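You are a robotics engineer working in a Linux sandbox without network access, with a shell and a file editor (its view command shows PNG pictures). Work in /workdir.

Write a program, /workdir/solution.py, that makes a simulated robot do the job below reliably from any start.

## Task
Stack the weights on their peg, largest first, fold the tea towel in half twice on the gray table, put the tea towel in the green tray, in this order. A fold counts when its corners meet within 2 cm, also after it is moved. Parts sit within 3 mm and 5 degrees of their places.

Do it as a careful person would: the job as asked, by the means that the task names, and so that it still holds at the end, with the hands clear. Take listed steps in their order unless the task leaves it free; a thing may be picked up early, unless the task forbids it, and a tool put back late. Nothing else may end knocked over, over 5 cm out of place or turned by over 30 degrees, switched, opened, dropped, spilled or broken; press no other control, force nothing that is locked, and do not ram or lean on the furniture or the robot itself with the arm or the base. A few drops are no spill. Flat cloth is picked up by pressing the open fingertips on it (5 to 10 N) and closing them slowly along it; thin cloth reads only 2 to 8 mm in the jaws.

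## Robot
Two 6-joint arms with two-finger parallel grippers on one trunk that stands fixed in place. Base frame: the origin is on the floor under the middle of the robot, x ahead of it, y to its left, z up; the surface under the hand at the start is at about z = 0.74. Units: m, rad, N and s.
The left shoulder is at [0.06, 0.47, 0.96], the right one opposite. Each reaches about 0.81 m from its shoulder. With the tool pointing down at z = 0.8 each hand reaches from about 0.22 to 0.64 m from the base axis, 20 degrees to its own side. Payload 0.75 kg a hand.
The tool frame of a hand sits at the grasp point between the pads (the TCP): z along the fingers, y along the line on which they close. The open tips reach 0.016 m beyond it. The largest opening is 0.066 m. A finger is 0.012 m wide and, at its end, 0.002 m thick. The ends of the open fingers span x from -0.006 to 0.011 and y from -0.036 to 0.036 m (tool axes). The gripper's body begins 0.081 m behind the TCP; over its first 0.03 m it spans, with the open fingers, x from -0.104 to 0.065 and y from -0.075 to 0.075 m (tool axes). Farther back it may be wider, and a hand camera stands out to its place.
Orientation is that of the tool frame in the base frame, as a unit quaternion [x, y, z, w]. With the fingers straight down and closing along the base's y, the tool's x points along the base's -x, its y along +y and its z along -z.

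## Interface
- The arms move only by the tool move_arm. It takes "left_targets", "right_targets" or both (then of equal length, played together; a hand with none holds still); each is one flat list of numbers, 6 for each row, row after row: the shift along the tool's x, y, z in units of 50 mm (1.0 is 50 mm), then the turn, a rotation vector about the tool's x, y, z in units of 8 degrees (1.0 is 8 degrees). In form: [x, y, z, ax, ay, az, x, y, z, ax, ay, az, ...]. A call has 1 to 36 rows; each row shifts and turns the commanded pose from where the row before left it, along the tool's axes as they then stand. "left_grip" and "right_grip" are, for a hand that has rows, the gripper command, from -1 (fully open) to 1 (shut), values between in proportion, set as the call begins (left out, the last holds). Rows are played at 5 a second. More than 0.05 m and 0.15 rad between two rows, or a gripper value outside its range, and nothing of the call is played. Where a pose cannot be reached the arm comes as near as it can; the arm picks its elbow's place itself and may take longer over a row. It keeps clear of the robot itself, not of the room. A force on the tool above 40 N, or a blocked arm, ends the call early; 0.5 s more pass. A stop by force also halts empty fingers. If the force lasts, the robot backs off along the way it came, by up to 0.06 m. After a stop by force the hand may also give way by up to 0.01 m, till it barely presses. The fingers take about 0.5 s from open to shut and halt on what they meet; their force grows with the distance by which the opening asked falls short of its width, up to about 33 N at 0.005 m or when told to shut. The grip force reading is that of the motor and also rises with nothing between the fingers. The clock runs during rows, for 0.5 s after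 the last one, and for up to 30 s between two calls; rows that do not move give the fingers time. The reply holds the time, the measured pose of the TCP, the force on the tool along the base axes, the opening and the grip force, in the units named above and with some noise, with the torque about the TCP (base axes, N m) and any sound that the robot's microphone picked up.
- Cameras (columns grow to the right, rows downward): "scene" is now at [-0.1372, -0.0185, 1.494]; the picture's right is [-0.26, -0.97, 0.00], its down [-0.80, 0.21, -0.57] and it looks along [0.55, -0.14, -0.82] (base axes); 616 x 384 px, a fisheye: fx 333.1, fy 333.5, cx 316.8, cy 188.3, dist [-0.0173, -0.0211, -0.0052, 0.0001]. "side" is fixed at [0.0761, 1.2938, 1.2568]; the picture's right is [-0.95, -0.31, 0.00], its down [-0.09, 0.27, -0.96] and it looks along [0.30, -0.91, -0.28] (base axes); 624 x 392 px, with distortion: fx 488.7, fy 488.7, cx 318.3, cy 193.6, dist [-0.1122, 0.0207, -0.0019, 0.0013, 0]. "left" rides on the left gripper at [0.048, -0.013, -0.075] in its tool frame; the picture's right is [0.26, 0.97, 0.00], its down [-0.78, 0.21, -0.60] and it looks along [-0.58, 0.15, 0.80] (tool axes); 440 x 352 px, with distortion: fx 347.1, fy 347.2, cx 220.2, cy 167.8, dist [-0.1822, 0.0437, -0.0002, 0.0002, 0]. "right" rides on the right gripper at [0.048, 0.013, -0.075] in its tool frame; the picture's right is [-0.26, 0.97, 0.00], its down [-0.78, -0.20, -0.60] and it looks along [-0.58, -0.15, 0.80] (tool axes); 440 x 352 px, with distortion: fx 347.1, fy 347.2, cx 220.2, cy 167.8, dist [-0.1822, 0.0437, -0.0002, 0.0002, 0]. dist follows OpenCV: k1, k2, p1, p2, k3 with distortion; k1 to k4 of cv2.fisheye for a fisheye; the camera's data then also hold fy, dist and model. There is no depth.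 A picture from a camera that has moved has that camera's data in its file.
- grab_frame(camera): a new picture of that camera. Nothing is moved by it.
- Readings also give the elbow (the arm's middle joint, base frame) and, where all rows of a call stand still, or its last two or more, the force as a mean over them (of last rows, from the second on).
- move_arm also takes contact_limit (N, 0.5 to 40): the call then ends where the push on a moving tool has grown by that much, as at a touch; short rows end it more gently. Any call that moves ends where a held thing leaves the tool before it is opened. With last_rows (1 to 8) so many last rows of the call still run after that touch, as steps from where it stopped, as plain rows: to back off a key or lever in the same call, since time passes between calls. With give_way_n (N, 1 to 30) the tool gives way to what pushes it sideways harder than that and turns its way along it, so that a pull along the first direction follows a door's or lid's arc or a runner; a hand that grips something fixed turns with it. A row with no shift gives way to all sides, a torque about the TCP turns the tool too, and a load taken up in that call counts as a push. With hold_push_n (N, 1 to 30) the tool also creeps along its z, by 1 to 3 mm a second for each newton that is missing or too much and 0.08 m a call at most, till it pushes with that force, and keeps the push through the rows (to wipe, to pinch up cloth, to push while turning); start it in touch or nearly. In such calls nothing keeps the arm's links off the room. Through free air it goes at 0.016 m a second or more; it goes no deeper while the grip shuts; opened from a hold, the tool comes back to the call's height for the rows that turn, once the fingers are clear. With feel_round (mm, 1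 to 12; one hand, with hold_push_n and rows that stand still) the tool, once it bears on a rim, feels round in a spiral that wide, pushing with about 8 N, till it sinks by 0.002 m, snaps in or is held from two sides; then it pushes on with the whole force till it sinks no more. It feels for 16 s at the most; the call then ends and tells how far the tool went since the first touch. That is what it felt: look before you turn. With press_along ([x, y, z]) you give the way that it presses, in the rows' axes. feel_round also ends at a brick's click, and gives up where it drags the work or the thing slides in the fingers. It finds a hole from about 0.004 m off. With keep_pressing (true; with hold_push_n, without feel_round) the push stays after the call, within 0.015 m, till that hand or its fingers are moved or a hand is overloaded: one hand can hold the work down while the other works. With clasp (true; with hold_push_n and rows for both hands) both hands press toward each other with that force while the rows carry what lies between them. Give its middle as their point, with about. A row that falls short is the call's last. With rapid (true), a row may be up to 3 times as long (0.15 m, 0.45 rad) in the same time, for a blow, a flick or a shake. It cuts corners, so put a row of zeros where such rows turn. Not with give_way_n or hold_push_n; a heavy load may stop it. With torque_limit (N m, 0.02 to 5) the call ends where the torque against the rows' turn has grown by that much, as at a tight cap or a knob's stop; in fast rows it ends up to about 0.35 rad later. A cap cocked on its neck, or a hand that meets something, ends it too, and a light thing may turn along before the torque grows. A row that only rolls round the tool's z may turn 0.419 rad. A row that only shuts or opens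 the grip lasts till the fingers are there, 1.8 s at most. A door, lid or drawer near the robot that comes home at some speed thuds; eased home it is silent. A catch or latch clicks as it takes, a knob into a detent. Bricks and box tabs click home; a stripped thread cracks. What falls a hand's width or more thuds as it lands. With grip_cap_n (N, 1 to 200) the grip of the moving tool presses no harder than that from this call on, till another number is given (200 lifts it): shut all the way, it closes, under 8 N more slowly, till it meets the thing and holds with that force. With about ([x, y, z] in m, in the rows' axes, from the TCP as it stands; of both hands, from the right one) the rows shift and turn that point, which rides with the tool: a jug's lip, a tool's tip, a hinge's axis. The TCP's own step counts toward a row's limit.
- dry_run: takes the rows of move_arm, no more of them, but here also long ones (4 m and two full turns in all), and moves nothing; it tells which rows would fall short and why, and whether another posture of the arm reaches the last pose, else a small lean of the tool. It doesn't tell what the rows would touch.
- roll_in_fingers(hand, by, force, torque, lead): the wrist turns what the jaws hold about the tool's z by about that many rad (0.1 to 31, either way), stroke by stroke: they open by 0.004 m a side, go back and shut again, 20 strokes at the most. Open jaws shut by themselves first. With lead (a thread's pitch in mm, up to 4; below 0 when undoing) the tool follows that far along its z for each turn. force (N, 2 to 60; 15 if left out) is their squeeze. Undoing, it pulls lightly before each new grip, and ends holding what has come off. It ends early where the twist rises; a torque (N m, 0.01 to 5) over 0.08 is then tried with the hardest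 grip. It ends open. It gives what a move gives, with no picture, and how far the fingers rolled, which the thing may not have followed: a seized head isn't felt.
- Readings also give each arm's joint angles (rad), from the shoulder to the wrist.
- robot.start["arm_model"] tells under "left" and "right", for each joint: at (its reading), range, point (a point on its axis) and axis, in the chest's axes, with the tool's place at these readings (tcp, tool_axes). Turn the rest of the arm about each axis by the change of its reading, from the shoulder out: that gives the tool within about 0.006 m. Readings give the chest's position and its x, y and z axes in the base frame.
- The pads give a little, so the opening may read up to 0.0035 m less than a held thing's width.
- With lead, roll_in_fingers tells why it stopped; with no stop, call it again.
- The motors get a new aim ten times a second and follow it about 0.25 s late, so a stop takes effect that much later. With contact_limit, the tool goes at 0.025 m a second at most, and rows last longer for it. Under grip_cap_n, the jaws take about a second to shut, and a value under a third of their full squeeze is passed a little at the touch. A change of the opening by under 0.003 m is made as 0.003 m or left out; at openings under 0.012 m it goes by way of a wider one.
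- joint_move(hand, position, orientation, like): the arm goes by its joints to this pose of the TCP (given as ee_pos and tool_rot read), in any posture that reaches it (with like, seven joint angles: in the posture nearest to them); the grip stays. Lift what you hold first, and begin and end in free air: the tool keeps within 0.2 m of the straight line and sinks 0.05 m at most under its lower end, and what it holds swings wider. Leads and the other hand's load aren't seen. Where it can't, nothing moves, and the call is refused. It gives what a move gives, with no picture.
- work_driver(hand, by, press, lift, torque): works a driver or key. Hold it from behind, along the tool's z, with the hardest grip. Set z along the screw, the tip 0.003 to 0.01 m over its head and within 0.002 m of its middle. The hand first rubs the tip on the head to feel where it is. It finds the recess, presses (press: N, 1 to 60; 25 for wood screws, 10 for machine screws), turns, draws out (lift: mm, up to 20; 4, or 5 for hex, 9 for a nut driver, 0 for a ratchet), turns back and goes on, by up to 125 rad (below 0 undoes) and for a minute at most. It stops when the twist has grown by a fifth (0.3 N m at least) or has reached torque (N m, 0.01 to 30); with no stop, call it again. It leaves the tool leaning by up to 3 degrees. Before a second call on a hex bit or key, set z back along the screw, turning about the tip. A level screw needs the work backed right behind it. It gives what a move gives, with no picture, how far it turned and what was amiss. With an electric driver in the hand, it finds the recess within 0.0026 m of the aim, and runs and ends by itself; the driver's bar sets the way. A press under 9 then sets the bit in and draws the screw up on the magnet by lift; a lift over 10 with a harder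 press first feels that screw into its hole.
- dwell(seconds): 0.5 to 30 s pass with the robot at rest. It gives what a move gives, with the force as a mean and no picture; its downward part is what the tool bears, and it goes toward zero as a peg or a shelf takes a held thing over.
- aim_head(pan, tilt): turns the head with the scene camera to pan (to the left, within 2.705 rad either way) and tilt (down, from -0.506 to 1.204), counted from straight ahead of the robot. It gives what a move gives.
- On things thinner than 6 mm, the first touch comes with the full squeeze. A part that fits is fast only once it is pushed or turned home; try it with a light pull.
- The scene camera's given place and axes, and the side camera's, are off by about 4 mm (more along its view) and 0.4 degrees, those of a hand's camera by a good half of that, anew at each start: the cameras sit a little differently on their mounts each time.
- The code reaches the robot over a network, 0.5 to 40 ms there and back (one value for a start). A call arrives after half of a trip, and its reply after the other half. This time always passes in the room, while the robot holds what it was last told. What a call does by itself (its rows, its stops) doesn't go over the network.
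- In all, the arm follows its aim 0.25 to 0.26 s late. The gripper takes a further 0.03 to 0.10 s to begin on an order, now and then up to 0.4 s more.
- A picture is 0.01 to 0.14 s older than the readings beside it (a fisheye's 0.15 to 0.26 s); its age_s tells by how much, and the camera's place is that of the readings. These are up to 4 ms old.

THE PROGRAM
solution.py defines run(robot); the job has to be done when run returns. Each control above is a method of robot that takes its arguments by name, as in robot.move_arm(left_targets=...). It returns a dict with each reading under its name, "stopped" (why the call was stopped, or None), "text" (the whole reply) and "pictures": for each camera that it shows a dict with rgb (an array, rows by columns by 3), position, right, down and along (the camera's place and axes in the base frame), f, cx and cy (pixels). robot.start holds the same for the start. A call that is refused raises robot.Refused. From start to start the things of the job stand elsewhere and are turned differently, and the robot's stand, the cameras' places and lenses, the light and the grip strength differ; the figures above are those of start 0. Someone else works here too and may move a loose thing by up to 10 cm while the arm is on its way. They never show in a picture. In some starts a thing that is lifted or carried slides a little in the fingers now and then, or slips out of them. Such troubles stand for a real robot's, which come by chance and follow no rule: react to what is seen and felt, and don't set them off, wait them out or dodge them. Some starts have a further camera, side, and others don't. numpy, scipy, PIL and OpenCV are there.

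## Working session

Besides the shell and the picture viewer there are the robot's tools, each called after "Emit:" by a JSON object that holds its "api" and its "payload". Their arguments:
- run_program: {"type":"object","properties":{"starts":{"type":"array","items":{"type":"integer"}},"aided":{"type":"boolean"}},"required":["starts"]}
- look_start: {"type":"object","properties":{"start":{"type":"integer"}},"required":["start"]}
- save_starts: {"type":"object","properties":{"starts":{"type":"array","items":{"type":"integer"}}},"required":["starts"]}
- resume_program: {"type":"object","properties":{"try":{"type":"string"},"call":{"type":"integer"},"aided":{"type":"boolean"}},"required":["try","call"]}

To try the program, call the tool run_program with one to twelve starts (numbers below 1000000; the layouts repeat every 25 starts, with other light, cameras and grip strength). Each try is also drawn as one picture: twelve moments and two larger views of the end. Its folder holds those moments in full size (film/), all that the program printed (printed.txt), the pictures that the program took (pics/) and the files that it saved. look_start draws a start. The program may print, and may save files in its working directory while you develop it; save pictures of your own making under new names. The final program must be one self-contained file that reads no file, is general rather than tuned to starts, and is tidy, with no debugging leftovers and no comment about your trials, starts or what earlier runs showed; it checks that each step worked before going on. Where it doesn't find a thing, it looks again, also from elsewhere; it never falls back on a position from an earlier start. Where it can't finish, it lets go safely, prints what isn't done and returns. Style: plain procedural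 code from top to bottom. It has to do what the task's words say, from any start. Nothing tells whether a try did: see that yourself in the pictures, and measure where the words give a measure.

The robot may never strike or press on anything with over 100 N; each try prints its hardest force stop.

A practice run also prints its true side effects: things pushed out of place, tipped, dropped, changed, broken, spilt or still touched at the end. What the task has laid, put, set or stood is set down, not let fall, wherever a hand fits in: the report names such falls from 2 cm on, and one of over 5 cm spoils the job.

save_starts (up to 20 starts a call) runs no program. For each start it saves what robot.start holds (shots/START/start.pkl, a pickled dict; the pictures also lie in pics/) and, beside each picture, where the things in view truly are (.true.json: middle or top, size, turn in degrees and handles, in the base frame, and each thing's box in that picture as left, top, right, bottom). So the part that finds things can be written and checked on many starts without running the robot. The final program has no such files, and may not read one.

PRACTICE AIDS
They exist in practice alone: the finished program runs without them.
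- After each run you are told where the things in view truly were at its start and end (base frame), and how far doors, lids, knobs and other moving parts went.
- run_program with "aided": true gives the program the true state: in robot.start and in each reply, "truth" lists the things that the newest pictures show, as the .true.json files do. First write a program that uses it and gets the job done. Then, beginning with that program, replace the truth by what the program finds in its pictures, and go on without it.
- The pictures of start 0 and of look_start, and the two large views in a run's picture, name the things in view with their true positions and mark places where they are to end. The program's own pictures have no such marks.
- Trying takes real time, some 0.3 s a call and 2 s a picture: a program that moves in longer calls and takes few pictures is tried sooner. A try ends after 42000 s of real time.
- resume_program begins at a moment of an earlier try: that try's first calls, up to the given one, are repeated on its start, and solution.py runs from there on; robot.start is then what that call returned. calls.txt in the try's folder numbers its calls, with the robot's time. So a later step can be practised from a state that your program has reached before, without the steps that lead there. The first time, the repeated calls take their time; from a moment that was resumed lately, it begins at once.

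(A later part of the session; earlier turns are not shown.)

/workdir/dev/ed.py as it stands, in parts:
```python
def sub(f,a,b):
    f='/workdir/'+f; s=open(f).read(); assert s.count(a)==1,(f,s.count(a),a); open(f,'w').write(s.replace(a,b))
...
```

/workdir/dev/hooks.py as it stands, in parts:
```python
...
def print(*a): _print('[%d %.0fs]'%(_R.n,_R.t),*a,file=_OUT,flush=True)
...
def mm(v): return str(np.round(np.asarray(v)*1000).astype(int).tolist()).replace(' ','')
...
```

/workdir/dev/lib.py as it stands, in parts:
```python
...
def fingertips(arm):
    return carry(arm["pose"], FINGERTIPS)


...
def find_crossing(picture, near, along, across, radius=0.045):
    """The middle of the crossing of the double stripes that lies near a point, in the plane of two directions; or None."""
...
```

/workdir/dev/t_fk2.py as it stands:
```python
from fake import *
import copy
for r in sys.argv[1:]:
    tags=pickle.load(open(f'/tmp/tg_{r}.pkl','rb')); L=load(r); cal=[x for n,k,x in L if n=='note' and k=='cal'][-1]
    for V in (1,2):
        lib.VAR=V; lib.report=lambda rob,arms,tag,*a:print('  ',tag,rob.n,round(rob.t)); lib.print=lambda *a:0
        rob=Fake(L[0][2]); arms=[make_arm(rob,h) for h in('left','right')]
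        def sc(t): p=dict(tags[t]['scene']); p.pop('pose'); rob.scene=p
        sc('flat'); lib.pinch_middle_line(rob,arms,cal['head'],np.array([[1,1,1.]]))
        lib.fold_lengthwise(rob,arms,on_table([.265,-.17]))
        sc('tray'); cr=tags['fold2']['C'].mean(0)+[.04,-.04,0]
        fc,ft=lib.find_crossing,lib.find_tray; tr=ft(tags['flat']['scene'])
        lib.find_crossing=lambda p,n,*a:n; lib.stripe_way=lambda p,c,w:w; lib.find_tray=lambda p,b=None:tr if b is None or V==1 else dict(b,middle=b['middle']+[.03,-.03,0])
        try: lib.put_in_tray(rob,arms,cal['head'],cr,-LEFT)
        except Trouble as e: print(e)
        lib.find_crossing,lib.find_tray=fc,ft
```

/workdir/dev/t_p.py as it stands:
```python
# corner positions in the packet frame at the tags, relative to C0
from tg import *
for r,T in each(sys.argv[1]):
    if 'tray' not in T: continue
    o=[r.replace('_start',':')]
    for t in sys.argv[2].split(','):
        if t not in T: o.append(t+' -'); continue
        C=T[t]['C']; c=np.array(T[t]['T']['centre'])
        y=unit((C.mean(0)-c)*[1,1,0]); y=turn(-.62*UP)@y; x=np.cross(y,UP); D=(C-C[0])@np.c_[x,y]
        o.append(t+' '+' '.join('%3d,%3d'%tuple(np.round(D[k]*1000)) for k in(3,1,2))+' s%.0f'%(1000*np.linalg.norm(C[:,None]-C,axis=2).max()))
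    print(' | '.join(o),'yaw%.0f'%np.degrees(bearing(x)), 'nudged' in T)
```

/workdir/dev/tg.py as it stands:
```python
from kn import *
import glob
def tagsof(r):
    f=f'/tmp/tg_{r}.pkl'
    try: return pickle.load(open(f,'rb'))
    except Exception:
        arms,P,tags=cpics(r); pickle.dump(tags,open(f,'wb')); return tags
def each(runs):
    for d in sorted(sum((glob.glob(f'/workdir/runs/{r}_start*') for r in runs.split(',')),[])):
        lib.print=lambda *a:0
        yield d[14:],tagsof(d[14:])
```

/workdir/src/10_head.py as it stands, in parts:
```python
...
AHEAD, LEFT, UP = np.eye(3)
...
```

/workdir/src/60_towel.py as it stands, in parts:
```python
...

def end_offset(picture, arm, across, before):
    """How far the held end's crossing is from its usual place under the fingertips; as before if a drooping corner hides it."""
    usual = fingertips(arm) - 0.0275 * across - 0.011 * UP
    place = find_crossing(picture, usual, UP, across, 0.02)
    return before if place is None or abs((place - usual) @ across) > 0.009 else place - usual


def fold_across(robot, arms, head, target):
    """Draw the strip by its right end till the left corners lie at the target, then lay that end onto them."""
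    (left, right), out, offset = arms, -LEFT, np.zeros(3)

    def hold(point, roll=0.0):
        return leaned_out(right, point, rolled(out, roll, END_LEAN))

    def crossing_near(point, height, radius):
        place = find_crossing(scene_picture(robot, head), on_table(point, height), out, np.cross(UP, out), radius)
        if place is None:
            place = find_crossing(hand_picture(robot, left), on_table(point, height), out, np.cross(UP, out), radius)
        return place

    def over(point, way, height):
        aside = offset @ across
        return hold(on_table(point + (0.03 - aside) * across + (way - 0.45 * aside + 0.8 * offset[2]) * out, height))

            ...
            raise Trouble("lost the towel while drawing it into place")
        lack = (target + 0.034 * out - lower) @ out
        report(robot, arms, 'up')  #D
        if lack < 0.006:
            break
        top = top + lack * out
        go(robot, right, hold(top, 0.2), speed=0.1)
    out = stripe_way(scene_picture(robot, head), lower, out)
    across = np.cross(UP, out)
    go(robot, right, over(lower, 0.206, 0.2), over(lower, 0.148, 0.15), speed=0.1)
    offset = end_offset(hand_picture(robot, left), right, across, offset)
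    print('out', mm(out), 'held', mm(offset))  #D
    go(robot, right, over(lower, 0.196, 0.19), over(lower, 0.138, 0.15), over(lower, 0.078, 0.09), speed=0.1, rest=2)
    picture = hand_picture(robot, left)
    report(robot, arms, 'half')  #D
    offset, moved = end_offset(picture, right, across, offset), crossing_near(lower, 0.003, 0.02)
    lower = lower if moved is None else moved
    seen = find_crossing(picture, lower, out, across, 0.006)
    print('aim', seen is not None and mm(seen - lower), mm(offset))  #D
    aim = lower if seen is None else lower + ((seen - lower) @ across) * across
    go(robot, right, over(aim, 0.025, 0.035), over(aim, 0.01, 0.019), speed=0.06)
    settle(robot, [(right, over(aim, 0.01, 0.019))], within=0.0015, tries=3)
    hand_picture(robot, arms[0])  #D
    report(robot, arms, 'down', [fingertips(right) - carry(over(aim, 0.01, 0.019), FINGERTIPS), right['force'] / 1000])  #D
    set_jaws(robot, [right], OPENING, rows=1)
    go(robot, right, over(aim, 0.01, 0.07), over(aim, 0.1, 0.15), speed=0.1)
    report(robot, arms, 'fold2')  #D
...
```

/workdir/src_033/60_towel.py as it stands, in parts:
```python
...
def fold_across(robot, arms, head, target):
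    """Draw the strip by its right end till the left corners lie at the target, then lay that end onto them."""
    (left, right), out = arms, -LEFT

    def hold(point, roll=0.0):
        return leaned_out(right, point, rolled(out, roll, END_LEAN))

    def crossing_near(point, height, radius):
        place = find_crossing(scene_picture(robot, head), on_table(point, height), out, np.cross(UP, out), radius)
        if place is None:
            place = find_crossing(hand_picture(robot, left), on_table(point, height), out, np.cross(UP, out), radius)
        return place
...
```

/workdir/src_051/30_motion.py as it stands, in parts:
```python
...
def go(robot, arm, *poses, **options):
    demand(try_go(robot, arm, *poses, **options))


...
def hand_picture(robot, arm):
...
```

```bash
cd /workdir && cp -r src src_052 && cat dev/ed.py && cd dev && python3 - <<'E'
from ed import *
f='src/60_towel.py'
sub(f,'''def end_offset(picture, arm, across, before):
    """How far the held end's crossing is from its usual place under the fingertips; as before if a drooping corner hides it."""
    usual = fingertips(arm) - 0.0275 * across - 0.011 * UP
    place = find_crossing(picture, usual, UP, across, 0.02)
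    return before if place is None or abs((place - usual) @ across) > 0.009 else place - usual
''','''def end_offset(picture, arm, across):
    """How far the held end's crossing is seen from its usual place under the fingertips."""
    usual = fingertips(arm) - 0.0275 * across - 0.011 * UP
    place = find_crossing(picture, usual, UP, across, 0.02)
    return np.zeros(3) if place is None else place - usual
''')
sub(f,'''    (left, right), out, offset = arms, -LEFT, np.zeros(3)
''','''    (left, right), out = arms, -LEFT
''')
sub(f,'''    def over(point, way, height):
        aside''','''    def over(point, way, height):
        aside''')
sub(f,'''    across = np.cross(UP, out)
    go(robot, right, over(lower, 0.206, 0.2), over(lower, 0.148, 0.15), speed=0.1)
    offset = end_offset(hand_picture(robot, left), right, across, offset)
    print('out', mm(out), 'held', mm(offset))  #D
''','''    across, offset = np.cross(UP, out), np.zeros(3)
    go(robot, right, over(lower, 0.206, 0.2), over(lower, 0.148, 0.15), speed=0.1)
    first = end_offset(hand_picture(robot, left), right, across)
    offset = first if abs(first @ across) < 0.012 else offset
    print('out', mm(out), 'held', mm(first))  #D
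''')
sub(f,'''    offset, moved = end_offset(picture, right, across, offset), crossing_near(lower, 0.003, 0.02)
''','''    second, moved = end_offset(picture, right, across), crossing_near(lower, 0.003, 0.02)
    # Stripes that wander between the two looks belong to a drooping corner.
    offset = second if abs((second - first) @ across) < 0.0035 else offset
''')
sub(f,'''mm(seen - lower), mm(offset))  #D''','''mm(seen - lower), mm(offset), mm(second))  #D''')
E
cd .. && python3 dev/build.py dev && sed -n '/^def end_offset/,/^def fold_towel/p' src/60_towel.py && cat src/30_motion.py
```

```text
def sub(f,a,b):
    f='/workdir/'+f; s=open(f).read(); assert s.count(a)==1,(f,s.count(a),a); open(f,'w').write(s.replace(a,b))
def fn(f,name,new):
    "replace a whole top-level function"
    import re
    f='/workdir/'+f; s=open(f).read(); m=re.search(r'^def %s\(.*?(?=\n\n\n|\Z)'%name,s,re.S|re.M); assert m,(f,name)
    s=s[:m.start()]+new.strip('\n')+s[m.end():] if new else s[:m.start()]+s[m.end():].lstrip('\n')
    open(f,'w').write(s.rstrip('\n')+'\n')
def end_offset(picture, arm, across):
    """How far the held end's crossing is seen from its usual place under the fingertips."""
    usual = fingertips(arm) - 0.0275 * across - 0.011 * UP
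    place = find_crossing(picture, usual, UP, across, 0.02)
    return np.zeros(3) if place is None else place - usual


def fold_across(robot, arms, head, target):
    """Draw the strip by its right end till the left corners lie at the target, then lay that end onto them."""
    (left, right), out = arms, -LEFT

    def hold(point, roll=0.0):
        return leaned_out(right, point, rolled(out, roll, END_LEAN))

    def crossing_near(point, height, radius):
        place = find_crossing(scene_picture(robot, head), on_table(point, height), out, np.cross(UP, out), radius)
        if place is None:
            place = find_crossing(hand_picture(robot, left), on_table(point, height), out, np.cross(UP, out), radius)
        return place

    def over(point, way, height):
        aside = offset @ across
        return hold(on_table(point + (0.03 - aside) * across + (way - 0.45 * aside + 0.8 * offset[2]) * out, height))

    top = on_table(target + END_HOLD * AHEAD + 0.274 * out, 0.24)
    go(robot, right, hold(on_table(fingertips(right) + 0.04 * LEFT + 0.05 * AHEAD, 0.14), 0.9), hold(top, 0.2), speed=0.1)
    for _ in range(4):
        lower = crossing_near(target + 0.04 * AHEAD + 0.02 * out, 0.003, 0.07)
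        if lower is None or not holds_cloth(right):
            raise Trouble("lost the towel while drawing it into place")
        lack = (target + 0.034 * out - lower) @ out
        report(robot, arms, 'up')  #D
        if lack < 0.006:
            break
        top = top + lack * out
        go(robot, right, hold(top, 0.2), speed=0.1)
    out = stripe_way(scene_picture(robot, head), lower, out)
    across, offset = np.cross(UP, out), np.zeros(3)
    go(robot, right, over(lower, 0.206, 0.2), over(lower, 0.148, 0.15), speed=0.1)
    first = end_offset(hand_picture(robot, left), right, across)
    offset = first if abs(first @ across) < 0.012 else offset
    print('out', mm(out), 'held', mm(first))  #D
    go(robot, right, over(lower, 0.196, 0.19), over(lower, 0.138, 0.15), over(lower, 0.078, 0.09), speed=0.1, rest=2)
    picture = hand_picture(robot, left)
    report(robot, arms, 'half')  #D
    second, moved = end_offset(picture, right, across), crossing_near(lower, 0.003, 0.02)
    # Stripes that wander between the two looks belong to a drooping corner.
    offset = second if abs((second - first) @ across) < 0.0035 else offset
    lower = lower if moved is None else moved
    seen = find_crossing(picture, lower, out, across, 0.006)
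    print('aim', seen is not None and mm(seen - lower), mm(offset), mm(second))  #D
    aim = lower if seen is None else lower + ((seen - lower) @ across) * across
    go(robot, right, over(aim, 0.025, 0.035), over(aim, 0.01, 0.019), speed=0.06)
    settle(robot, [(right, over(aim, 0.01, 0.019))], within=0.0015, tries=3)
    hand_picture(robot, arms[0])  #D
    report(robot, arms, 'down', [fingertips(right) - carry(over(aim, 0.01, 0.019), FINGERTIPS), right['force'] / 1000])  #D
    set_jaws(robot, [right], OPENING, rows=1)
    go(robot, right, over(aim, 0.01, 0.07), over(aim, 0.1, 0.15), speed=0.1)
    report(robot, arms, 'fold2')  #D
    upper = crossing_near(lower, 0.007, 0.035)
    if upper is None or np.linalg.norm((upper - lower)[:2]) > 0.02:
        raise Trouble("the towel's corners do not meet")
    return upper, out


def fold_towel(robot, arms, head, stand):
# ---------------------------------------------------------------- motion

def play(robot, plans, widths=None, **options):
    """Play equally long lists of aims, given as (arm, aims). Returns why the motion was stopped, or None."""
    for first in range(0, len(plans[0][1]), 36):
        call = dict(options)
        for k, (arm, aims) in enumerate(plans):
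            rows = []
            for aim in aims[first:first + 36]:
                step = np.linalg.inv(arm["aim"]) @ aim
                shift, twist = step[:3, 3], turn_vector(step[:3, :3])
                part = min(1.0, 0.049 / (np.linalg.norm(shift) + 1e-9), 0.145 / (np.linalg.norm(twist) + 1e-9))
                rows += [*(part * shift / 0.05), *(part * twist / np.radians(8))]
                arm["aim"] = arm["aim"] @ frame(part * shift, turn(part * twist))
            call[arm["hand"] + "_targets"] = [round(float(v), 6) for v in rows]
            if widths is not None:
                call[arm["hand"] + "_grip"] = float(np.clip(1 - 2 * widths[k] / OPENING, -1, 1))
        reply = robot.move_arm(**call)
        stopped = reply["stopped"]
        for arm, _ in plans:
            take_reading(arm, reply)
            short = any(key.startswith(arm["hand"]) and "out of reach" in key for key in reply)
            if short and np.linalg.norm(arm["aim"][:3, 3] - arm["read"][:3, 3]) > 0.025:
                stopped = stopped or f"the {arm['hand']} hand cannot reach its goal"
            if short or reply["stopped"]:
                arm["aim"], arm["way"] = arm["read"], np.zeros(6)
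        if stopped:
            return stopped
    return None


def joint_lag(q, way):
    """How far friction and gravity keep each joint from its aim, for joints that last turned this way."""
    out = np.sin(q[1] + 0.2) + np.sin(q[1] + q[2]) - 1.1
    return np.array([0.0025, 0.015 + 0.006 * out, 0.008, 0.003, 0.003, 0.003]) * way - [0, 0.003 + 0.02 * out, 0, 0, 0, 0]


def lead_aims(arm, poses):
    """Aims that take the true tool along these poses: each joint is led by as much as it lags."""
    q, aims = arm["q"], []
    for pose in poses:
        goal = inverse(arm, pose, q + joint_errors(q, arm["errors"])) - joint_errors(q, arm["errors"])
        arm["way"] = np.clip(arm["way"] + (goal - q) / 0.002, -1, 1)
        aims.append(forward(arm, np.clip(goal + joint_lag(goal, arm["way"]) + arm["trim"], *arm["range"].T))[0])
        q = goal
    return aims


def learn_trim(arm):
    """After a move through free air, note the part of the lag that joint_lag does not explain."""
    lag = inverse(arm, arm["aim"], arm["q"]) - arm["q"]
    arm["trim"] += 0.7 * (np.clip(lag - joint_lag(arm["q"], arm["way"]), -0.06, 0.06) - arm["trim"])


def travel(robot, routes, speed=0.2, rest=1, widths=None, free=True, **options):
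    """Move arms together through equally many waypoints, given as (arm, poses), easing in and out."""
    paths = [[arm["pose"]] + list(poses) for arm, poses in routes]
    legs = [max(max(np.linalg.norm(path[i + 1][:3, 3] - path[i][:3, 3]) / speed,
                    np.linalg.norm(turn_vector(path[i + 1][:3, :3] @ path[i][:3, :3].T)) / min(0.6, 6 * speed))
                for path in paths) for i in range(len(paths[0]) - 1)]
    marks = np.r_[0, np.cumsum(np.maximum(legs, 1e-6))]
    count = int(np.ceil(marks[-1] * 5)) + 1
    pace = np.minimum(1.0, 0.5 * np.minimum(np.arange(count) + 1, count - np.arange(count)))
    places = np.interp(np.cumsum(pace) / pace.sum() * marks[-1], marks, np.arange(len(marks)))
    plans = []
    for (arm, _), path in zip(routes, paths):
        index = np.minimum(places.astype(int), len(legs) - 1)
        aims = lead_aims(arm, [drawn_in(arm, between(path[i], path[i + 1], at - i), -0.008) for i, at in zip(index, places)])
        plans.append((arm, aims + aims[-1:] * rest))
    stopped = play(robot, plans, widths, **options)
    if free and not stopped:
        for arm, _ in routes:
            learn_trim(arm)
    return stopped


def settle(robot, goals, within=0.001, tries=4):
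    """Nudge hands, given as (arm, pose), till their readings show them at the pose or bearing on something."""
    for _ in range(tries):
        plans = []
        for arm, pose in goals:
            miss = pose[:3, 3] - arm["pose"][:3, 3]
            if np.linalg.norm(miss * [1, 1, 0.7]) < within or arm["force"][2] > BEARING_FORCE:
                continue
            levers, step = forward(arm, arm["q"])[1][:3], np.zeros(6)
            steer = max([0, 1, 4], [0, 1, 3], key=lambda joints: abs(np.linalg.det(levers[:, joints])))
            step[steer] = np.clip(np.linalg.lstsq(levers[:, steer], miss, rcond=0.06)[0], -0.04, 0.04)
            step *= np.abs(step) * np.linalg.norm(levers, axis=0) > 0.5 * within
            way = np.where(step == 0, arm["way"], np.clip(arm["way"] + 1.5 * np.sign(step), -1, 1))
            step += joint_lag(arm["q"], way) - joint_lag(arm["q"], arm["way"])
            arm["way"] = way
            plans.append((arm, [forward(arm, inverse(arm, arm["aim"], arm["q"]) + step)[0]] * 2))
        if not plans:
            return None
        stopped = play(robot, plans)
        if stopped:
            return stopped
    return None


def try_go(robot, arm, *poses, width=None, **options):
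    return travel(robot, [(arm, poses)], widths=None if width is None else [width], **options)


def ease_down(robot, arm, pose):
    """Lower the hand gently to a pose or onto what is in its way. Returns how far above the pose it has stayed."""
    for _ in range(3):
        height = arm["pose"][2, 3]
        if not try_go(robot, arm, pose, speed=0.025, free=False, contact_limit=16) or height - arm["pose"][2, 3] < 0.002:
            break
    return arm["pose"][2, 3] - pose[2, 3]


def demand(stopped):
    if stopped:
        raise Trouble(stopped)


def go(robot, arm, *poses, **options):
    demand(try_go(robot, arm, *poses, **options))


def set_jaws(robot, arms, width, rows=3, **options):
    return play(robot, [(arm, [arm["aim"]] * rows) for arm in arms], [width] * len(arms), **options)


def hand_picture(robot, arm):
    picture = dict(robot.grab_frame(camera=arm["hand"])["pictures"][arm["hand"]])
    picture["q"] = inverse(arm, reported_pose(picture) @ np.linalg.inv(arm["given_mount"]), arm["q"])
    picture["tool"] = true_pose(arm, picture["q"])
    picture["pose"] = picture["tool"] @ camera_mount(arm, arm["errors"])
    picture["hand"], picture["width"] = arm["hand"], arm["width"]
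    return picture


def scene_picture(robot, head):
    picture = dict(robot.grab_frame(camera="scene")["pictures"]["scene"])
    picture["pose"] = reported_pose(picture) @ head
    return picture


def look_aside(robot, picture):
    """Turn the head a little from where it was for this picture, to see the table anew."""
    pan = bearing(picture["along"])
    robot.aim_head(pan=float(pan - 0.2 if pan > -0.3 else 0.2), tilt=HEAD_TILT)


def park(robot, arms):
    """Lift the hands and take them out of the head camera's view of the table."""
    routes = []
    for arm in arms:
        lifted = shifted(arm["pose"], max(0.0, TABLE_Z + 0.17 - arm["pose"][2, 3]) * UP)
        routes.append((arm, [lifted, frame([0.27, 1.4 * arm["shoulder"][1], TABLE_Z + 0.27], attitude(0.0))]))
    travel(robot, routes, widths=[OPENING] * len(arms))
```

```bash
cd /workdir && cd dev && timeout 500 python3 t_fk2.py 051_start208 2>&1 | tail -5
```

```text
   t-shut 97 148
   t-end 98 152
   t-down 100 160
   tray 103 166
the towel does not lie within the tray
```

Emit:
{"api": "run_program", "payload": {"starts": [226,229,230,231,232,233,234,235,236,237,238,239], "aided": true}}

```text
start 226: the program ran to its end; ended at 474 s after 389 calls; force stops 0; side effects: none; picture: runs/053_start226/film.png
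truly, at the start (base frame, m): peg stand middle [0.58, 0.302, 0.795], turned -16.0 degrees; blue pattern weight middle [0.6, 0.478, 0.756], turned -153.0 degrees; orange pattern weight middle [0.442, 0.308, 0.756], turned 13.0 degrees; purple pattern weight middle [0.294, 0.455, 0.754], turned -32.0 degrees; yellow pattern weight middle [0.428, 0.407, 0.756], turned 138.0 degrees; red pattern weight middle [0.51, 0.441, 0.756], turned -159.0 degrees; tea towel middle [0.471, 0.047, 0.741], its own corners [[0.309, 0.277, 0.741], [0.312, -0.166, 0.741], [0.627, -0.176, 0.742], [0.625, 0.268, 0.741]], 100% lying open; gray table top [0.632, -0.13, 0.74], turned 90.0 degrees; linen tray top [0.492, -0.333, 0.744], turned -97.0 degrees; weights board middle [0.452, 0.395, 0.744], turned 90.0 degrees
truly, at the end (base frame, m): peg stand middle [0.579, 0.343, 0.795], turned -15.0 degrees; blue pattern weight middle [0.58, 0.343, 0.768], turned -168.0 degrees; orange pattern weight middle [0.579, 0.342, 0.782], turned 23.0 degrees; purple pattern weight middle [0.579, 0.343, 0.796], turned -143.0 degrees; yellow pattern weight middle [0.58, 0.343, 0.81], turned 132.0 degrees; red pattern weight middle [0.58, 0.343, 0.824], turned 177.0 degrees; tea towel middle [0.492, -0.336, 0.749], its own corners [[0.424, -0.22, 0.745], [0.428, -0.229, 0.749], [0.413, -0.233, 0.751], [0.423, -0.233, 0.745]], 26% lying open; gray table top [0.632, -0.13, 0.74], turned 90.0 degrees; linen tray top [0.492, -0.333, 0.744], turned -97.0 degrees; weights board middle [0.452, 0.395, 0.744], turned 90.0 degrees

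start 229: the program ran to its end; ended at 420 s after 353 calls; force stops 0; side effects: none; picture: runs/053_start229/film.png
truly, at the start (base frame, m): peg stand middle [0.602, 0.235, 0.795], turned -173.0 degrees; blue pattern weight middle [0.33, 0.34, 0.756], turned 20.0 degrees; orange pattern weight middle [0.441, 0.261, 0.756], turned -120.0 degrees; purple pattern weight middle [0.334, 0.24, 0.756], turned 56.0 degrees; yellow pattern weight middle [0.521, 0.308, 0.756], turned -160.0 degrees; red pattern weight middle [0.606, 0.359, 0.756], turned 78.0 degrees; tea towel middle [0.482, -0.069, 0.741], its own corners [[0.319, 0.16, 0.741], [0.324, -0.283, 0.741], [0.639, -0.291, 0.742], [0.635, 0.152, 0.741]], 100% lying open; gray table top [0.632, -0.23, 0.74], turned 90.0 degrees; linen tray top [0.562, -0.475, 0.744], turned -83.0 degrees
truly, at the end (base frame, m): peg stand middle [0.603, 0.232, 0.795], turned -173.0 degrees; blue pattern weight middle [0.603, 0.232, 0.768], turned -23.0 degrees; orange pattern weight middle [0.603, 0.232, 0.782], turned -114.0 degrees; purple pattern weight middle [0.603, 0.232, 0.796], turned 47.0 degrees; yellow pattern weight middle [0.603, 0.232, 0.81], turned -166.0 degrees; red pattern weight middle [0.603, 0.233, 0.824], turned 66.0 degrees; tea towel middle [0.565, -0.471, 0.748], its own corners [[0.48, -0.364, 0.745], [0.484, -0.374, 0.749], [0.476, -0.378, 0.751], [0.48, -0.378, 0.745]], 26% lying open; gray table top [0.632, -0.23, 0.74], turned 90.0 degrees; linen tray top [0.562, -0.475, 0.744], turned -83.0 degrees; green tray middle [0.562, -0.475, 0.755], turned -83.0 degrees

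start 230: the program ran to its end; ended at 439 s after 355 calls; force stops 0; side effects: none; picture: runs/053_start230/film.png
truly, at the start (base frame, m): peg stand middle [0.636, 0.272, 0.795], turned -80.0 degrees; blue pattern weight middle [0.335, 0.278, 0.753], turned -98.0 degrees; orange pattern weight middle [0.522, 0.19, 0.754], turned 65.0 degrees; purple pattern weight middle [0.47, 0.297, 0.756], turned 168.0 degrees; yellow pattern weight middle [0.568, 0.359, 0.756], turned -22.0 degrees; red pattern weight middle [0.376, 0.191, 0.752], turned -35.0 degrees; tea towel middle [0.521, -0.053, 0.741], its own corners [[0.359, 0.177, 0.741], [0.362, -0.266, 0.741], [0.677, -0.275, 0.742], [0.675, 0.168, 0.741]], 100% lying open; gray table top [0.682, -0.23, 0.74], turned 90.0 degrees; linen tray top [0.599, -0.489, 0.744], turned -84.0 degrees; weights board middle [0.502, 0.295, 0.744], turned 90.0 degrees
truly, at the end (base frame, m): peg stand middle [0.635, 0.272, 0.795], turned -80.0 degrees; blue pattern weight middle [0.634, 0.272, 0.768], turned 29.0 degrees; orange pattern weight middle [0.635, 0.272, 0.782], turned 103.0 degrees; purple pattern weight middle [0.635, 0.271, 0.796], turned 163.0 degrees; yellow pattern weight middle [0.635, 0.273, 0.81], turned -29.0 degrees; red pattern weight middle [0.636, 0.272, 0.824], turned 18.0 degrees; tea towel middle [0.606, -0.493, 0.749], its own corners [[0.519, -0.391, 0.745], [0.525, -0.396, 0.749], [0.517, -0.394, 0.751], [0.521, -0.407, 0.745]], 26% lying open; gray table top [0.682, -0.23, 0.74], turned 90.0 degrees; linen tray top [0.599, -0.489, 0.744], turned -84.0 degrees

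start 231: the program ran to its end; ended at 443 s after 366 calls; force stops 0; side effects: none; picture: runs/053_start231/film.png
truly, at the start (base frame, m): peg stand middle [0.615, 0.306, 0.792], turned -143.0 degrees; blue pattern weight middle [0.395, 0.423, 0.756], turned 66.0 degrees; orange pattern weight middle [0.461, 0.315, 0.756], turned -173.0 degrees; purple pattern weight middle [0.288, 0.399, 0.754], turned 76.0 degrees; yellow pattern weight middle [0.573, 0.448, 0.756], turned -101.0 degrees; red pattern weight middle [0.506, 0.416, 0.756], turned -159.0 degrees; tea towel middle [0.471, 0.047, 0.741], its own corners [[0.309, 0.277, 0.741], [0.312, -0.166, 0.741], [0.627, -0.176, 0.742], [0.625, 0.268, 0.741]], 100% lying open; gray table top [0.632, -0.13, 0.74], turned 90.0 degrees; linen tray top [0.578, -0.355, 0.744], turned -108.0 degrees; weights board middle [0.444, 0.391, 0.744], turned 91.0 degrees
truly, at the end (base frame, m): peg stand middle [0.581, 0.327, 0.795], turned -144.0 degrees; blue pattern weight middle [0.58, 0.328, 0.768], turned 58.0 degrees; orange pattern weight middle [0.581, 0.326, 0.782], turned -167.0 degrees; purple pattern weight middle [0.581, 0.327, 0.796], turned -141.0 degrees; yellow pattern weight middle [0.581, 0.327, 0.81], turned -112.0 degrees; red pattern weight middle [0.581, 0.328, 0.824], turned 173.0 degrees; tea towel middle [0.58, -0.353, 0.748], its own corners [[0.519, -0.233, 0.745], [0.521, -0.24, 0.749], [0.51, -0.241, 0.751], [0.519, -0.247, 0.745]], 26% lying open; gray table top [0.632, -0.13, 0.74], turned 90.0 degrees; linen tray top [0.578, -0.355, 0.744], turned -108.0 degrees; weights board middle [0.444, 0.391, 0.744], turned 91.0 degrees

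start 232: the program ran to its end; ended at 437 s after 360 calls; force stops 0; side effects: none; picture: runs/053_start232/film.png
truly, at the start (base frame, m): peg stand middle [0.614, 0.397, 0.793], turned 98.0 degrees; blue pattern weight middle [0.425, 0.473, 0.756], turned -80.0 degrees; orange pattern weight middle [0.384, 0.398, 0.756], turned 10.0 degrees; purple pattern weight middle [0.352, 0.486, 0.756], turned -63.0 degrees; yellow pattern weight middle [0.485, 0.329, 0.752], turned 12.0 degrees; red pattern weight middle [0.546, 0.526, 0.756], turned 92.0 degrees; tea towel middle [0.471, 0.097, 0.741], its own corners [[0.309, 0.327, 0.741], [0.311, -0.116, 0.741], [0.627, -0.126, 0.742], [0.625, 0.318, 0.741]], 100% lying open; gray table top [0.632, -0.08, 0.74], turned 90.0 degrees; linen tray top [0.494, -0.308, 0.744], turned -109.0 degrees; weights board middle [0.446, 0.438, 0.744], turned 92.0 degrees
truly, at the end (base frame, m): peg stand middle [0.576, 0.395, 0.795], turned 99.0 degrees; blue pattern weight middle [0.576, 0.395, 0.768], turned -90.0 degrees; orange pattern weight middle [0.577, 0.395, 0.782], turned 26.0 degrees; purple pattern weight middle [0.577, 0.395, 0.796], turned -117.0 degrees; yellow pattern weight middle [0.576, 0.394, 0.81], turned -88.0 degrees; red pattern weight middle [0.577, 0.395, 0.824], turned 76.0 degrees; tea towel middle [0.503, -0.306, 0.749], its own corners [[0.432, -0.192, 0.746], [0.434, -0.199, 0.749], [0.425, -0.2, 0.751], [0.432, -0.204, 0.745]], 26% lying open; gray table top [0.632, -0.08, 0.74], turned 90.0 degrees; linen tray top [0.494, -0.308, 0.744], turned -109.0 degrees; weights board middle [0.446, 0.438, 0.744], turned 93.0 degrees

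start 233: the program ran to its end; ended at 466 s after 368 calls; force stops 0; side effects: none; picture: runs/053_start233/film.png
truly, at the start (base frame, m): peg stand middle [0.597, 0.278, 0.792], turned -97.0 degrees; blue pattern weight middle [0.297, 0.421, 0.755], turned 11.0 degrees; orange pattern weight middle [0.418, 0.283, 0.753], turned -77.0 degrees; purple pattern weight middle [0.289, 0.319, 0.753], turned -33.0 degrees; yellow pattern weight middle [0.443, 0.368, 0.756], turned 48.0 degrees; red pattern weight middle [0.541, 0.384, 0.756], turned -114.0 degrees; tea towel middle [0.471, 0.047, 0.741], its own corners [[0.309, 0.277, 0.741], [0.311, -0.167, 0.741], [0.627, -0.176, 0.742], [0.625, 0.267, 0.741]], 100% lying open; gray table top [0.632, -0.13, 0.74], turned 90.0 degrees; linen tray top [0.594, -0.374, 0.744], turned -68.0 degrees; weights board middle [0.452, 0.395, 0.744], turned 90.0 degrees
truly, at the end (base frame, m): peg stand middle [0.598, 0.32, 0.795], turned -98.0 degrees; blue pattern weight middle [0.599, 0.321, 0.768], turned 130.0 degrees; orange pattern weight middle [0.598, 0.321, 0.782], turned -28.0 degrees; purple pattern weight middle [0.598, 0.322, 0.796], turned 97.0 degrees; yellow pattern weight middle [0.598, 0.32, 0.81], turned 47.0 degrees; red pattern weight middle [0.597, 0.321, 0.824], turned -123.0 degrees; tea towel middle [0.601, -0.372, 0.749], its own corners [[0.493, -0.291, 0.745], [0.501, -0.297, 0.749], [0.491, -0.3, 0.751], [0.496, -0.304, 0.745]], 26% lying open; gray table top [0.632, -0.13, 0.74], turned 90.0 degrees; linen tray top [0.594, -0.374, 0.744], turned -68.0 degrees; weights board middle [0.453, 0.397, 0.744], turned 89.0 degrees

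start 234: the program ran to its end; ended at 397 s after 335 calls; force stops 0; side effects: none; picture: runs/053_start234/film.png
truly, at the start (base frame, m): peg stand middle [0.317, 0.406, 0.795], turned -172.0 degrees; blue pattern weight middle [0.456, 0.31, 0.756], turned -177.0 degrees; orange pattern weight middle [0.614, 0.393, 0.753], turned 12.0 degrees; purple pattern weight middle [0.338, 0.278, 0.756], turned -174.0 degrees; yellow pattern weight middle [0.613, 0.316, 0.753], turned -90.0 degrees; red pattern weight middle [0.427, 0.252, 0.756], turned -97.0 degrees; tea towel middle [0.479, -0.013, 0.741], its own corners [[0.314, 0.214, 0.741], [0.323, -0.229, 0.741], [0.638, -0.233, 0.742], [0.63, 0.209, 0.741]], 100% lying open; gray table top [0.632, -0.18, 0.74], turned 90.0 degrees; linen tray top [0.591, -0.407, 0.744], turned -66.0 degrees; weights board middle [0.452, 0.345, 0.744], turned 90.0 degrees
truly, at the end (base frame, m): peg stand middle [0.319, 0.406, 0.795], turned -173.0 degrees; blue pattern weight middle [0.32, 0.405, 0.768], turned 176.0 degrees; orange pattern weight middle [0.318, 0.406, 0.782], turned -3.0 degrees; purple pattern weight middle [0.32, 0.406, 0.796], turned -159.0 degrees; yellow pattern weight middle [0.318, 0.406, 0.81], turned -135.0 degrees; red pattern weight middle [0.318, 0.405, 0.824], turned -80.0 degrees; tea towel middle [0.602, -0.408, 0.749], its own corners [[0.494, -0.327, 0.745], [0.499, -0.335, 0.749], [0.489, -0.34, 0.751], [0.496, -0.341, 0.745]], 27% lying open; gray table top [0.632, -0.18, 0.74], turned 90.0 degrees; linen tray top [0.591, -0.407, 0.744], turned -66.0 degrees; weights board middle [0.452, 0.345, 0.744], turned 90.0 degrees

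start 235: the program ran to its end; ended at 418 s after 308 calls; force stops 0; side effects: pw red on the floor; picture: runs/053_start235/film.png
truly, at the start (base frame, m): peg stand middle [0.617, 0.24, 0.792], turned -57.0 degrees; blue pattern weight middle [0.453, 0.34, 0.756], turned 21.0 degrees; orange pattern weight middle [0.442, 0.24, 0.754], turned 91.0 degrees; purple pattern weight middle [0.294, 0.302, 0.754], turned 67.0 degrees; yellow pattern weight middle [0.615, 0.379, 0.752], turned -8.0 degrees; red pattern weight middle [0.538, 0.448, 0.753], turned -175.0 degrees; tea towel middle [0.471, -0.003, 0.741], its own corners [[0.309, 0.227, 0.741], [0.311, -0.217, 0.741], [0.627, -0.226, 0.742], [0.625, 0.217, 0.741]], 100% lying open; gray table top [0.632, -0.18, 0.74], turned 90.0 degrees; linen tray top [0.613, -0.431, 0.744], turned -102.0 degrees; weights board middle [0.451, 0.343, 0.744], turned 92.0 degrees
truly, at the end (base frame, m): peg stand middle [0.592, 0.27, 0.795], turned -57.0 degrees; blue pattern weight middle [0.592, 0.271, 0.768], turned 19.0 degrees; orange pattern weight middle [0.592, 0.27, 0.782], turned -15.0 degrees; purple pattern weight middle [0.592, 0.271, 0.796], turned -140.0 degrees; yellow pattern weight middle [0.591, 0.271, 0.81], turned -27.0 degrees; red pattern weight middle [-0.02, 1.286, 0.014], turned -171.0 degrees; tea towel middle [0.471, -0.003, 0.741], its own corners [[0.309, 0.227, 0.741], [0.311, -0.217, 0.741], [0.627, -0.226, 0.742], [0.625, 0.217, 0.741]], 100% lying open; gray table top [0.632, -0.18, 0.74], turned 90.0 degrees; linen tray top [0.613, -0.431, 0.744], turned -102.0 degrees; weights board middle [0.451, 0.343, 0.744], turned 92.0 degrees

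start 236: the program ran to its end; ended at 462 s after 385 calls; force stops 0; side effects: none; picture: runs/053_start236/film.png
truly, at the start (base frame, m): peg stand middle [0.39, 0.308, 0.795], turned -174.0 degrees; blue pattern weight middle [0.549, 0.372, 0.756], turned 79.0 degrees; orange pattern weight middle [0.292, 0.282, 0.753], turned 88.0 degrees; purple pattern weight middle [0.522, 0.444, 0.756], turned 96.0 degrees; yellow pattern weight middle [0.381, 0.467, 0.756], turned 126.0 degrees; red pattern weight middle [0.452, 0.431, 0.756], turned 19.0 degrees; tea towel middle [0.421, 0.047, 0.741], its own corners [[0.259, 0.277, 0.741], [0.261, -0.167, 0.741], [0.577, -0.176, 0.742], [0.575, 0.267, 0.741]], 100% lying open; gray table top [0.582, -0.13, 0.74], turned 90.0 degrees; linen tray top [0.44, -0.371, 0.744], turned -74.0 degrees; weights board middle [0.402, 0.395, 0.744], turned 90.0 degrees
truly, at the end (base frame, m): peg stand middle [0.392, 0.336, 0.795], turned -174.0 degrees; blue pattern weight middle [0.392, 0.335, 0.768], turned 68.0 degrees; orange pattern weight middle [0.392, 0.335, 0.782], turned 5.0 degrees; purple pattern weight middle [0.393, 0.336, 0.796], turned 95.0 degrees; yellow pattern weight middle [0.393, 0.335, 0.81], turned 86.0 degrees; red pattern weight middle [0.392, 0.336, 0.824], turned 11.0 degrees; tea towel middle [0.442, -0.365, 0.748], its own corners [[0.347, -0.268, 0.745], [0.351, -0.277, 0.749], [0.344, -0.279, 0.751], [0.35, -0.283, 0.745]], 27% lying open; gray table top [0.582, -0.13, 0.74], turned 90.0 degrees; linen tray top [0.44, -0.371, 0.744], turned -74.0 degrees; weights board middle [0.402, 0.395, 0.744], turned 90.0 degrees; green tray middle [0.44, -0.371, 0.755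], turned -74.0 degrees

start 237: the program ran to its end; ended at 433 s after 356 calls; force stops 0; side effects: none; picture: runs/053_start237/film.png
truly, at the start (base frame, m): peg stand middle [0.652, 0.342, 0.793], turned 28.0 degrees; blue pattern weight middle [0.345, 0.386, 0.756], turned -30.0 degrees; orange pattern weight middle [0.475, 0.317, 0.756], turned -153.0 degrees; purple pattern weight middle [0.536, 0.41, 0.756], turned -98.0 degrees; yellow pattern weight middle [0.332, 0.3, 0.755], turned -79.0 degrees; red pattern weight middle [0.411, 0.282, 0.752], turned 14.0 degrees; tea towel middle [0.521, 0.047, 0.741], its own corners [[0.359, 0.277, 0.741], [0.362, -0.166, 0.741], [0.677, -0.175, 0.742], [0.675, 0.268, 0.741]], 100% lying open; gray table top [0.682, -0.13, 0.74], turned 90.0 degrees; linen tray top [0.616, -0.373, 0.744], turned -103.0 degrees; weights board middle [0.483, 0.393, 0.744], turned 92.0 degrees
truly, at the end (base frame, m): peg stand middle [0.612, 0.34, 0.795], turned 29.0 degrees; blue pattern weight middle [0.613, 0.34, 0.768], turned -69.0 degrees; orange pattern weight middle [0.613, 0.339, 0.782], turned -146.0 degrees; purple pattern weight middle [0.613, 0.34, 0.796], turned -86.0 degrees; yellow pattern weight middle [0.611, 0.34, 0.81], turned 93.0 degrees; red pattern weight middle [0.611, 0.34, 0.824], turned 71.0 degrees; tea towel middle [0.624, -0.379, 0.748], its own corners [[0.55, -0.264, 0.745], [0.56, -0.27, 0.749], [0.552, -0.271, 0.751], [0.549, -0.28, 0.745]], 27% lying open; gray table top [0.682, -0.13, 0.74], turned 90.0 degrees; linen tray top [0.616, -0.373, 0.744], turned -103.0 degrees; weights board middle [0.483, 0.393, 0.744], turned 92.0 degrees

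start 238: the program ran to its end; ended at 458 s after 380 calls; force stops 0; side effects: none; picture: runs/053_start238/film.png
truly, at the start (base frame, m): peg stand middle [0.38, 0.297, 0.795], turned -177.0 degrees; blue pattern weight middle [0.484, 0.281, 0.756], turned -167.0 degrees; orange pattern weight middle [0.391, 0.135, 0.755], turned 71.0 degrees; purple pattern weight middle [0.299, 0.328, 0.756], turned 85.0 degrees; yellow pattern weight middle [0.292, 0.262, 0.756], turned -17.0 degrees; red pattern weight middle [0.565, 0.159, 0.754], turned -138.0 degrees; tea towel middle [0.421, -0.103, 0.741], its own corners [[0.259, 0.127, 0.741], [0.261, -0.317, 0.741], [0.577, -0.326, 0.742], [0.575, 0.117, 0.741]], 100% lying open; gray table top [0.582, -0.28, 0.74], turned 90.0 degrees; linen tray top [0.483, -0.544, 0.744], turned -67.0 degrees; weights board middle [0.413, 0.234, 0.744], turned 87.0 degrees
truly, at the end (base frame, m): peg stand middle [0.381, 0.296, 0.795], turned -177.0 degrees; blue pattern weight middle [0.381, 0.295, 0.768], turned 179.0 degrees; orange pattern weight middle [0.381, 0.296, 0.782], turned 106.0 degrees; purple pattern weight middle [0.381, 0.295, 0.796], turned 52.0 degrees; yellow pattern weight middle [0.38, 0.296, 0.81], turned -83.0 degrees; red pattern weight middle [0.38, 0.297, 0.824], turned -167.0 degrees; tea towel middle [0.489, -0.542, 0.748], its own corners [[0.394, -0.447, 0.745], [0.396, -0.457, 0.749], [0.391, -0.457, 0.751], [0.395, -0.461, 0.745]], 26% lying open; gray table top [0.582, -0.28, 0.74], turned 90.0 degrees; linen tray top [0.483, -0.544, 0.744], turned -67.0 degrees; green tray middle [0.483, -0.544, 0.755], turned -67.0 degrees

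start 239: the program ran to its end; ended at 436 s after 357 calls; force stops 0; side effects: none; picture: runs/053_start239/film.png
truly, at the start (base frame, m): peg stand middle [0.629, 0.263, 0.793], turned -1.0 degrees; blue pattern weight middle [0.313, 0.407, 0.755], turned -5.0 degrees; orange pattern weight middle [0.522, 0.408, 0.756], turned -117.0 degrees; purple pattern weight middle [0.415, 0.356, 0.756], turned -51.0 degrees; yellow pattern weight middle [0.476, 0.285, 0.756], turned -121.0 degrees; red pattern weight middle [0.619, 0.444, 0.753], turned -106.0 degrees; tea towel middle [0.471, -0.003, 0.741], its own corners [[0.309, 0.227, 0.741], [0.311, -0.217, 0.741], [0.627, -0.226, 0.742], [0.625, 0.217, 0.741]], 100% lying open; gray table top [0.632, -0.18, 0.74], turned 90.0 degrees; linen tray top [0.606, -0.42, 0.744], turned -65.0 degrees; weights board middle [0.468, 0.346, 0.744], turned 90.0 degrees
truly, at the end (base frame, m): peg stand middle [0.594, 0.284, 0.795], turned -2.0 degrees; blue pattern weight middle [0.595, 0.285, 0.768], turned 122.0 degrees; orange pattern weight middle [0.595, 0.284, 0.782], turned -129.0 degrees; purple pattern weight middle [0.595, 0.284, 0.796], turned -54.0 degrees; yellow pattern weight middle [0.593, 0.284, 0.81], turned -116.0 degrees; red pattern weight middle [0.594, 0.283, 0.824], turned -151.0 degrees; tea towel middle [0.625, -0.421, 0.748], its own corners [[0.521, -0.333, 0.745], [0.53, -0.339, 0.749], [0.523, -0.343, 0.751], [0.524, -0.348, 0.745]], 26% lying open; gray table top [0.632, -0.18, 0.74], turned 90.0 degrees; linen tray top [0.606, -0.42, 0.744], turned -65.0 degrees
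```

```bash
cd /workdir; cd dev && python3 t_p.py 053 fold2,tray; grep -v crossing ../runs/053_start235/out.txt | tail -50
```

```text
053:226 | fold2  -1,-13   8, -6  -1, -1 s14 | tray   0,-13   4, -9 -10,-13 s18 yaw-2 False
053:229 | fold2   0,-13   4, -9  -2, -5 s13 | tray  -1,-14   3,-10  -5,-14 s16 yaw6 False
053:230 | fold2  -1,-13   7, -6   2, -1 s14 | tray   0,-16   5, -6  -2, -3 s16 yaw6 False
053:231 | fold2   3,-12   3, -7  -3, -3 s12 | tray   2,-14   3, -7  -8, -9 s14 yaw-6 False
053:232 | fold2   0,-11   3, -6  -5, -3 s12 | tray   0,-12   2, -7  -7, -8 s12 yaw-2 False
053:233 | fold2  -2,-12   6, -8   0, -3 s12 | tray  -2,-13   6, -8  -5, -8 s13 yaw19 False
053:234 | fold2  -1,-12   4, -8  -4, -4 s12 | tray  -3,-14   2, -9  -9,-10 s15 yaw21 False
053:236 | fold2   3,-14   6, -7   2, -5 s14 | tray   0,-15   2,-10  -5,-10 s15 yaw11 True
053:237 | fold2  -1,-13   9, -6   5, -3 s14 | tray   0,-16  10, -6   2, -7 s16 yaw-2 False
053:238 | fold2   1,-13   1,-11  -3, -6 s13 | tray  -2,-14   0,-10  -5, -9 s14 yaw12 False
053:239 | fold2   2,-13   6, -8   0, -6 s13 | tray  -1,-15   7, -8  -1,-10 s15 yaw16 False
[170 231s] fit [0.83 1.   1.  ] [ 1.2  1.2 -1.9] [-19.    2.2]
[170 231s] ## seen purple w65.9 F [-3,1,-1] err [-2.8,-0.8,-1.9] tilt 19/19
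[170 231s] grasp purple 36 0.39 0.15
[172 237s] fit [0.98 0.98 0.97] [-1.7 -0.3 -1.2] [-17.7  -0.1]
[172 237s] ## ready purple w65.9 F [0,-1,2] err [-4.5,-1.1,-3.0] tilt 18/19
[174 240s] ## at purple w60.1 F [-2,2,3] inhand [3.0,-0.0,11.3] [-15.9   2.5] err [-3.9,-1.3,-2.9] tilt 18/19
[177 243s] fit [0.9  0.91 1.  ] [-1.7 -0.7 -2.4] [-16.6   0.7]
[177 243s] ## held purple w43.2 F [2,-1,-5] inhand [-0.1,0.4,13.9] [-14.7   1.6] err [-6.7,-2.0,-4.9] tilt 17/19
[180 251s] fit [0.9  0.96 1.  ] [ 0.4 -0.1 -0.4] [-0.7  0.5]
[185 255s] ## over purple w43.2 F [5,-2,-2] inhand [-0.3,0.4,14.4] [-14.4   1.8] est [0.7,-0.4,103.0] err [-2.7,1.1,-5.2] tilt 1/2 true [-1,0,106] 0
[187 258s] ## in purple w43.2 F [1,0,1] est [2.7,-1.4,84.1] err [-3.4,1.0,-5.1] tilt 1/2 true [1,-1,87] 0
[189 260s] ## seat purple w43.2 F [2,0,0] est [2.2,-1.2,48.7] err [-3.2,1.1,-5.5] tilt 1/2 true [1,0,52] 1
[190 260s] fit [0.88] [ 0.1 -1.  -0.7] [-0.6  0.2]
[197 269s] fit [0.83 0.88 0.51] [-1.9  2.5 -1.3] [-1.1  0.3]
[197 269s] ## seen purple w65.9 F [-6,2,0] err [-4.3,1.8,-3.6] tilt 1/0
[201 275s] fit [0.94] [-0.1 -1.3  1.7] [-0.7  0.4]
[201 275s] ## peg stand w65.9 F [7,-1,0] err [-4.1,1.7,-1.8] tilt 1/0
[206 280s] fit [0.84 0.96 1.  ] [ 0.5 -0.5 -5.6] [14.8  0.5]
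[206 280s] ## seen yellow w65.9 F [-6,1,0] err [-4.5,2.5,-3.6] tilt 15/16
[206 280s] grasp yellow 53 2.91 0.15
[208 284s] fit [0.94 0.98 1.  ] [-1.5 -0.6  0. ] [15.8  0.5]
[208 284s] ## ready yellow w65.9 F [1,-1,2] err [-6.1,1.9,-3.5] tilt 16/16
[215 293s] ## at yellow w52.9 F [-1,0,2] inhand [3.0,0.0,11.3] [-17.9   0. ] err [-6.7,2.3,-4.5] tilt 16/16
[218 296s] fit [0.84 0.88 1.  ] [ 0.9  0.3 -2.8] [14.3 -0.1]
[218 296s] ## held yellow w35.3 F [1,0,-4] inhand [0.5,0.3,12.8] [-16.   -0.7] err [-5.6,3.1,-5.5] tilt 14/17
[221 301s] fit [0.86 0.85 1.  ] [ 0.9 -0.2 -0.8] [-1.5  0.7]
[227 306s] ## over yellow w35.3 F [4,-2,-2] inhand [-0.2,0.4,13.8] [-15.2  -0.7] est [0.9,-0.7,102.1] err [-2.9,1.4,-4.7] tilt 1/2 true [-1,0,105] 0
[229 308s] ## in yellow w35.3 F [1,0,2] est [1.9,0.6,84.2] err [-2.6,1.6,-5.6] tilt 1/2 true [0,1,88] 0
[231 310s] ## seat yellow w35.3 F [-1,0,1] est [1.0,-0.2,61.3] err [-3.2,0.6,-5.5] tilt 1/2 true [0,1,65] 0
[232 310s] fit [0.84] [ 0.  -0.3 -1.1] [-0.7  0.2]
[239 319s] fit [0.9  0.83 0.66] [-3.  -0.9 -1.2] [-1.4  1. ]
[239 319s] ## seen yellow w65.9 F [-7,2,-1] err [-4.3,1.9,-3.0] tilt 2/0
[243 324s] fit [0.95] [-0.1 -0.5  0.7] [-0. -0.]
[243 324s] ## peg stand w65.9 F [-6,3,0] err [-4.7,2.0,-2.3] tilt 0/0
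[247 329s] fit [0.84 0.92 0.88] [ 2.6  1.  -5.1] [-2.7 25.5]
[247 329s] ## seen red w65.9 F [-5,-1,-1] err [-3.4,3.0,-4.1] tilt 27/29
[247 329s] grasp red 7 2.09 0.15
[249 334s] fit [0.98 0.58 1.  ] [-2.1  0.5 -0.1] [-1.9 28.2]
[249 334s] ## ready red w65.9 F [2,0,1] err [-5.5,3.5,-4.2] tilt 30/29
[255 342s] ## at red w46.1 F [-4,0,1] inhand [3.0,0.0,11.3] [-5.5  0.8] err [-5.5,2.2,-4.3] tilt 29/29
[258 345s] fit [0.57 0.95 0.46] [ 0.9 -4.9 -2. ] [-0.2 27.3]
[258 345s] ## held red w28.8 F [4,0,-3] inhand [0.9,0.7,14.9] [-6.7  2. ] err [-4.8,-1.4,-6.0] tilt 28/29
[260 348s]    [call 260 heard: thud]
[261 350s]    [call 261 heard: thud]
[265 356s] fit [0.94 0.83 0.61] [-2.2  2.9 -1.3] [-1.7  0.7]
[265 356s] ## seen yellow w65.9 F [-7,2,-1] err [-3.9,1.8,-3.5] tilt 2/0
[269 362s] fit [0.98] [ 1.1 -0.4  1.3] [-0.4 -0.3]
[269 362s] ## peg stand w65.9 F [-4,2,0] err [-4.1,2.2,-2.3] tilt 1/0
[307 414s] Not done: stacking the weights, folding the tea towel, putting the tea towel in the tray (the red weight is not to be found).
[308 418s] real 505 s, cpu 25 s
```

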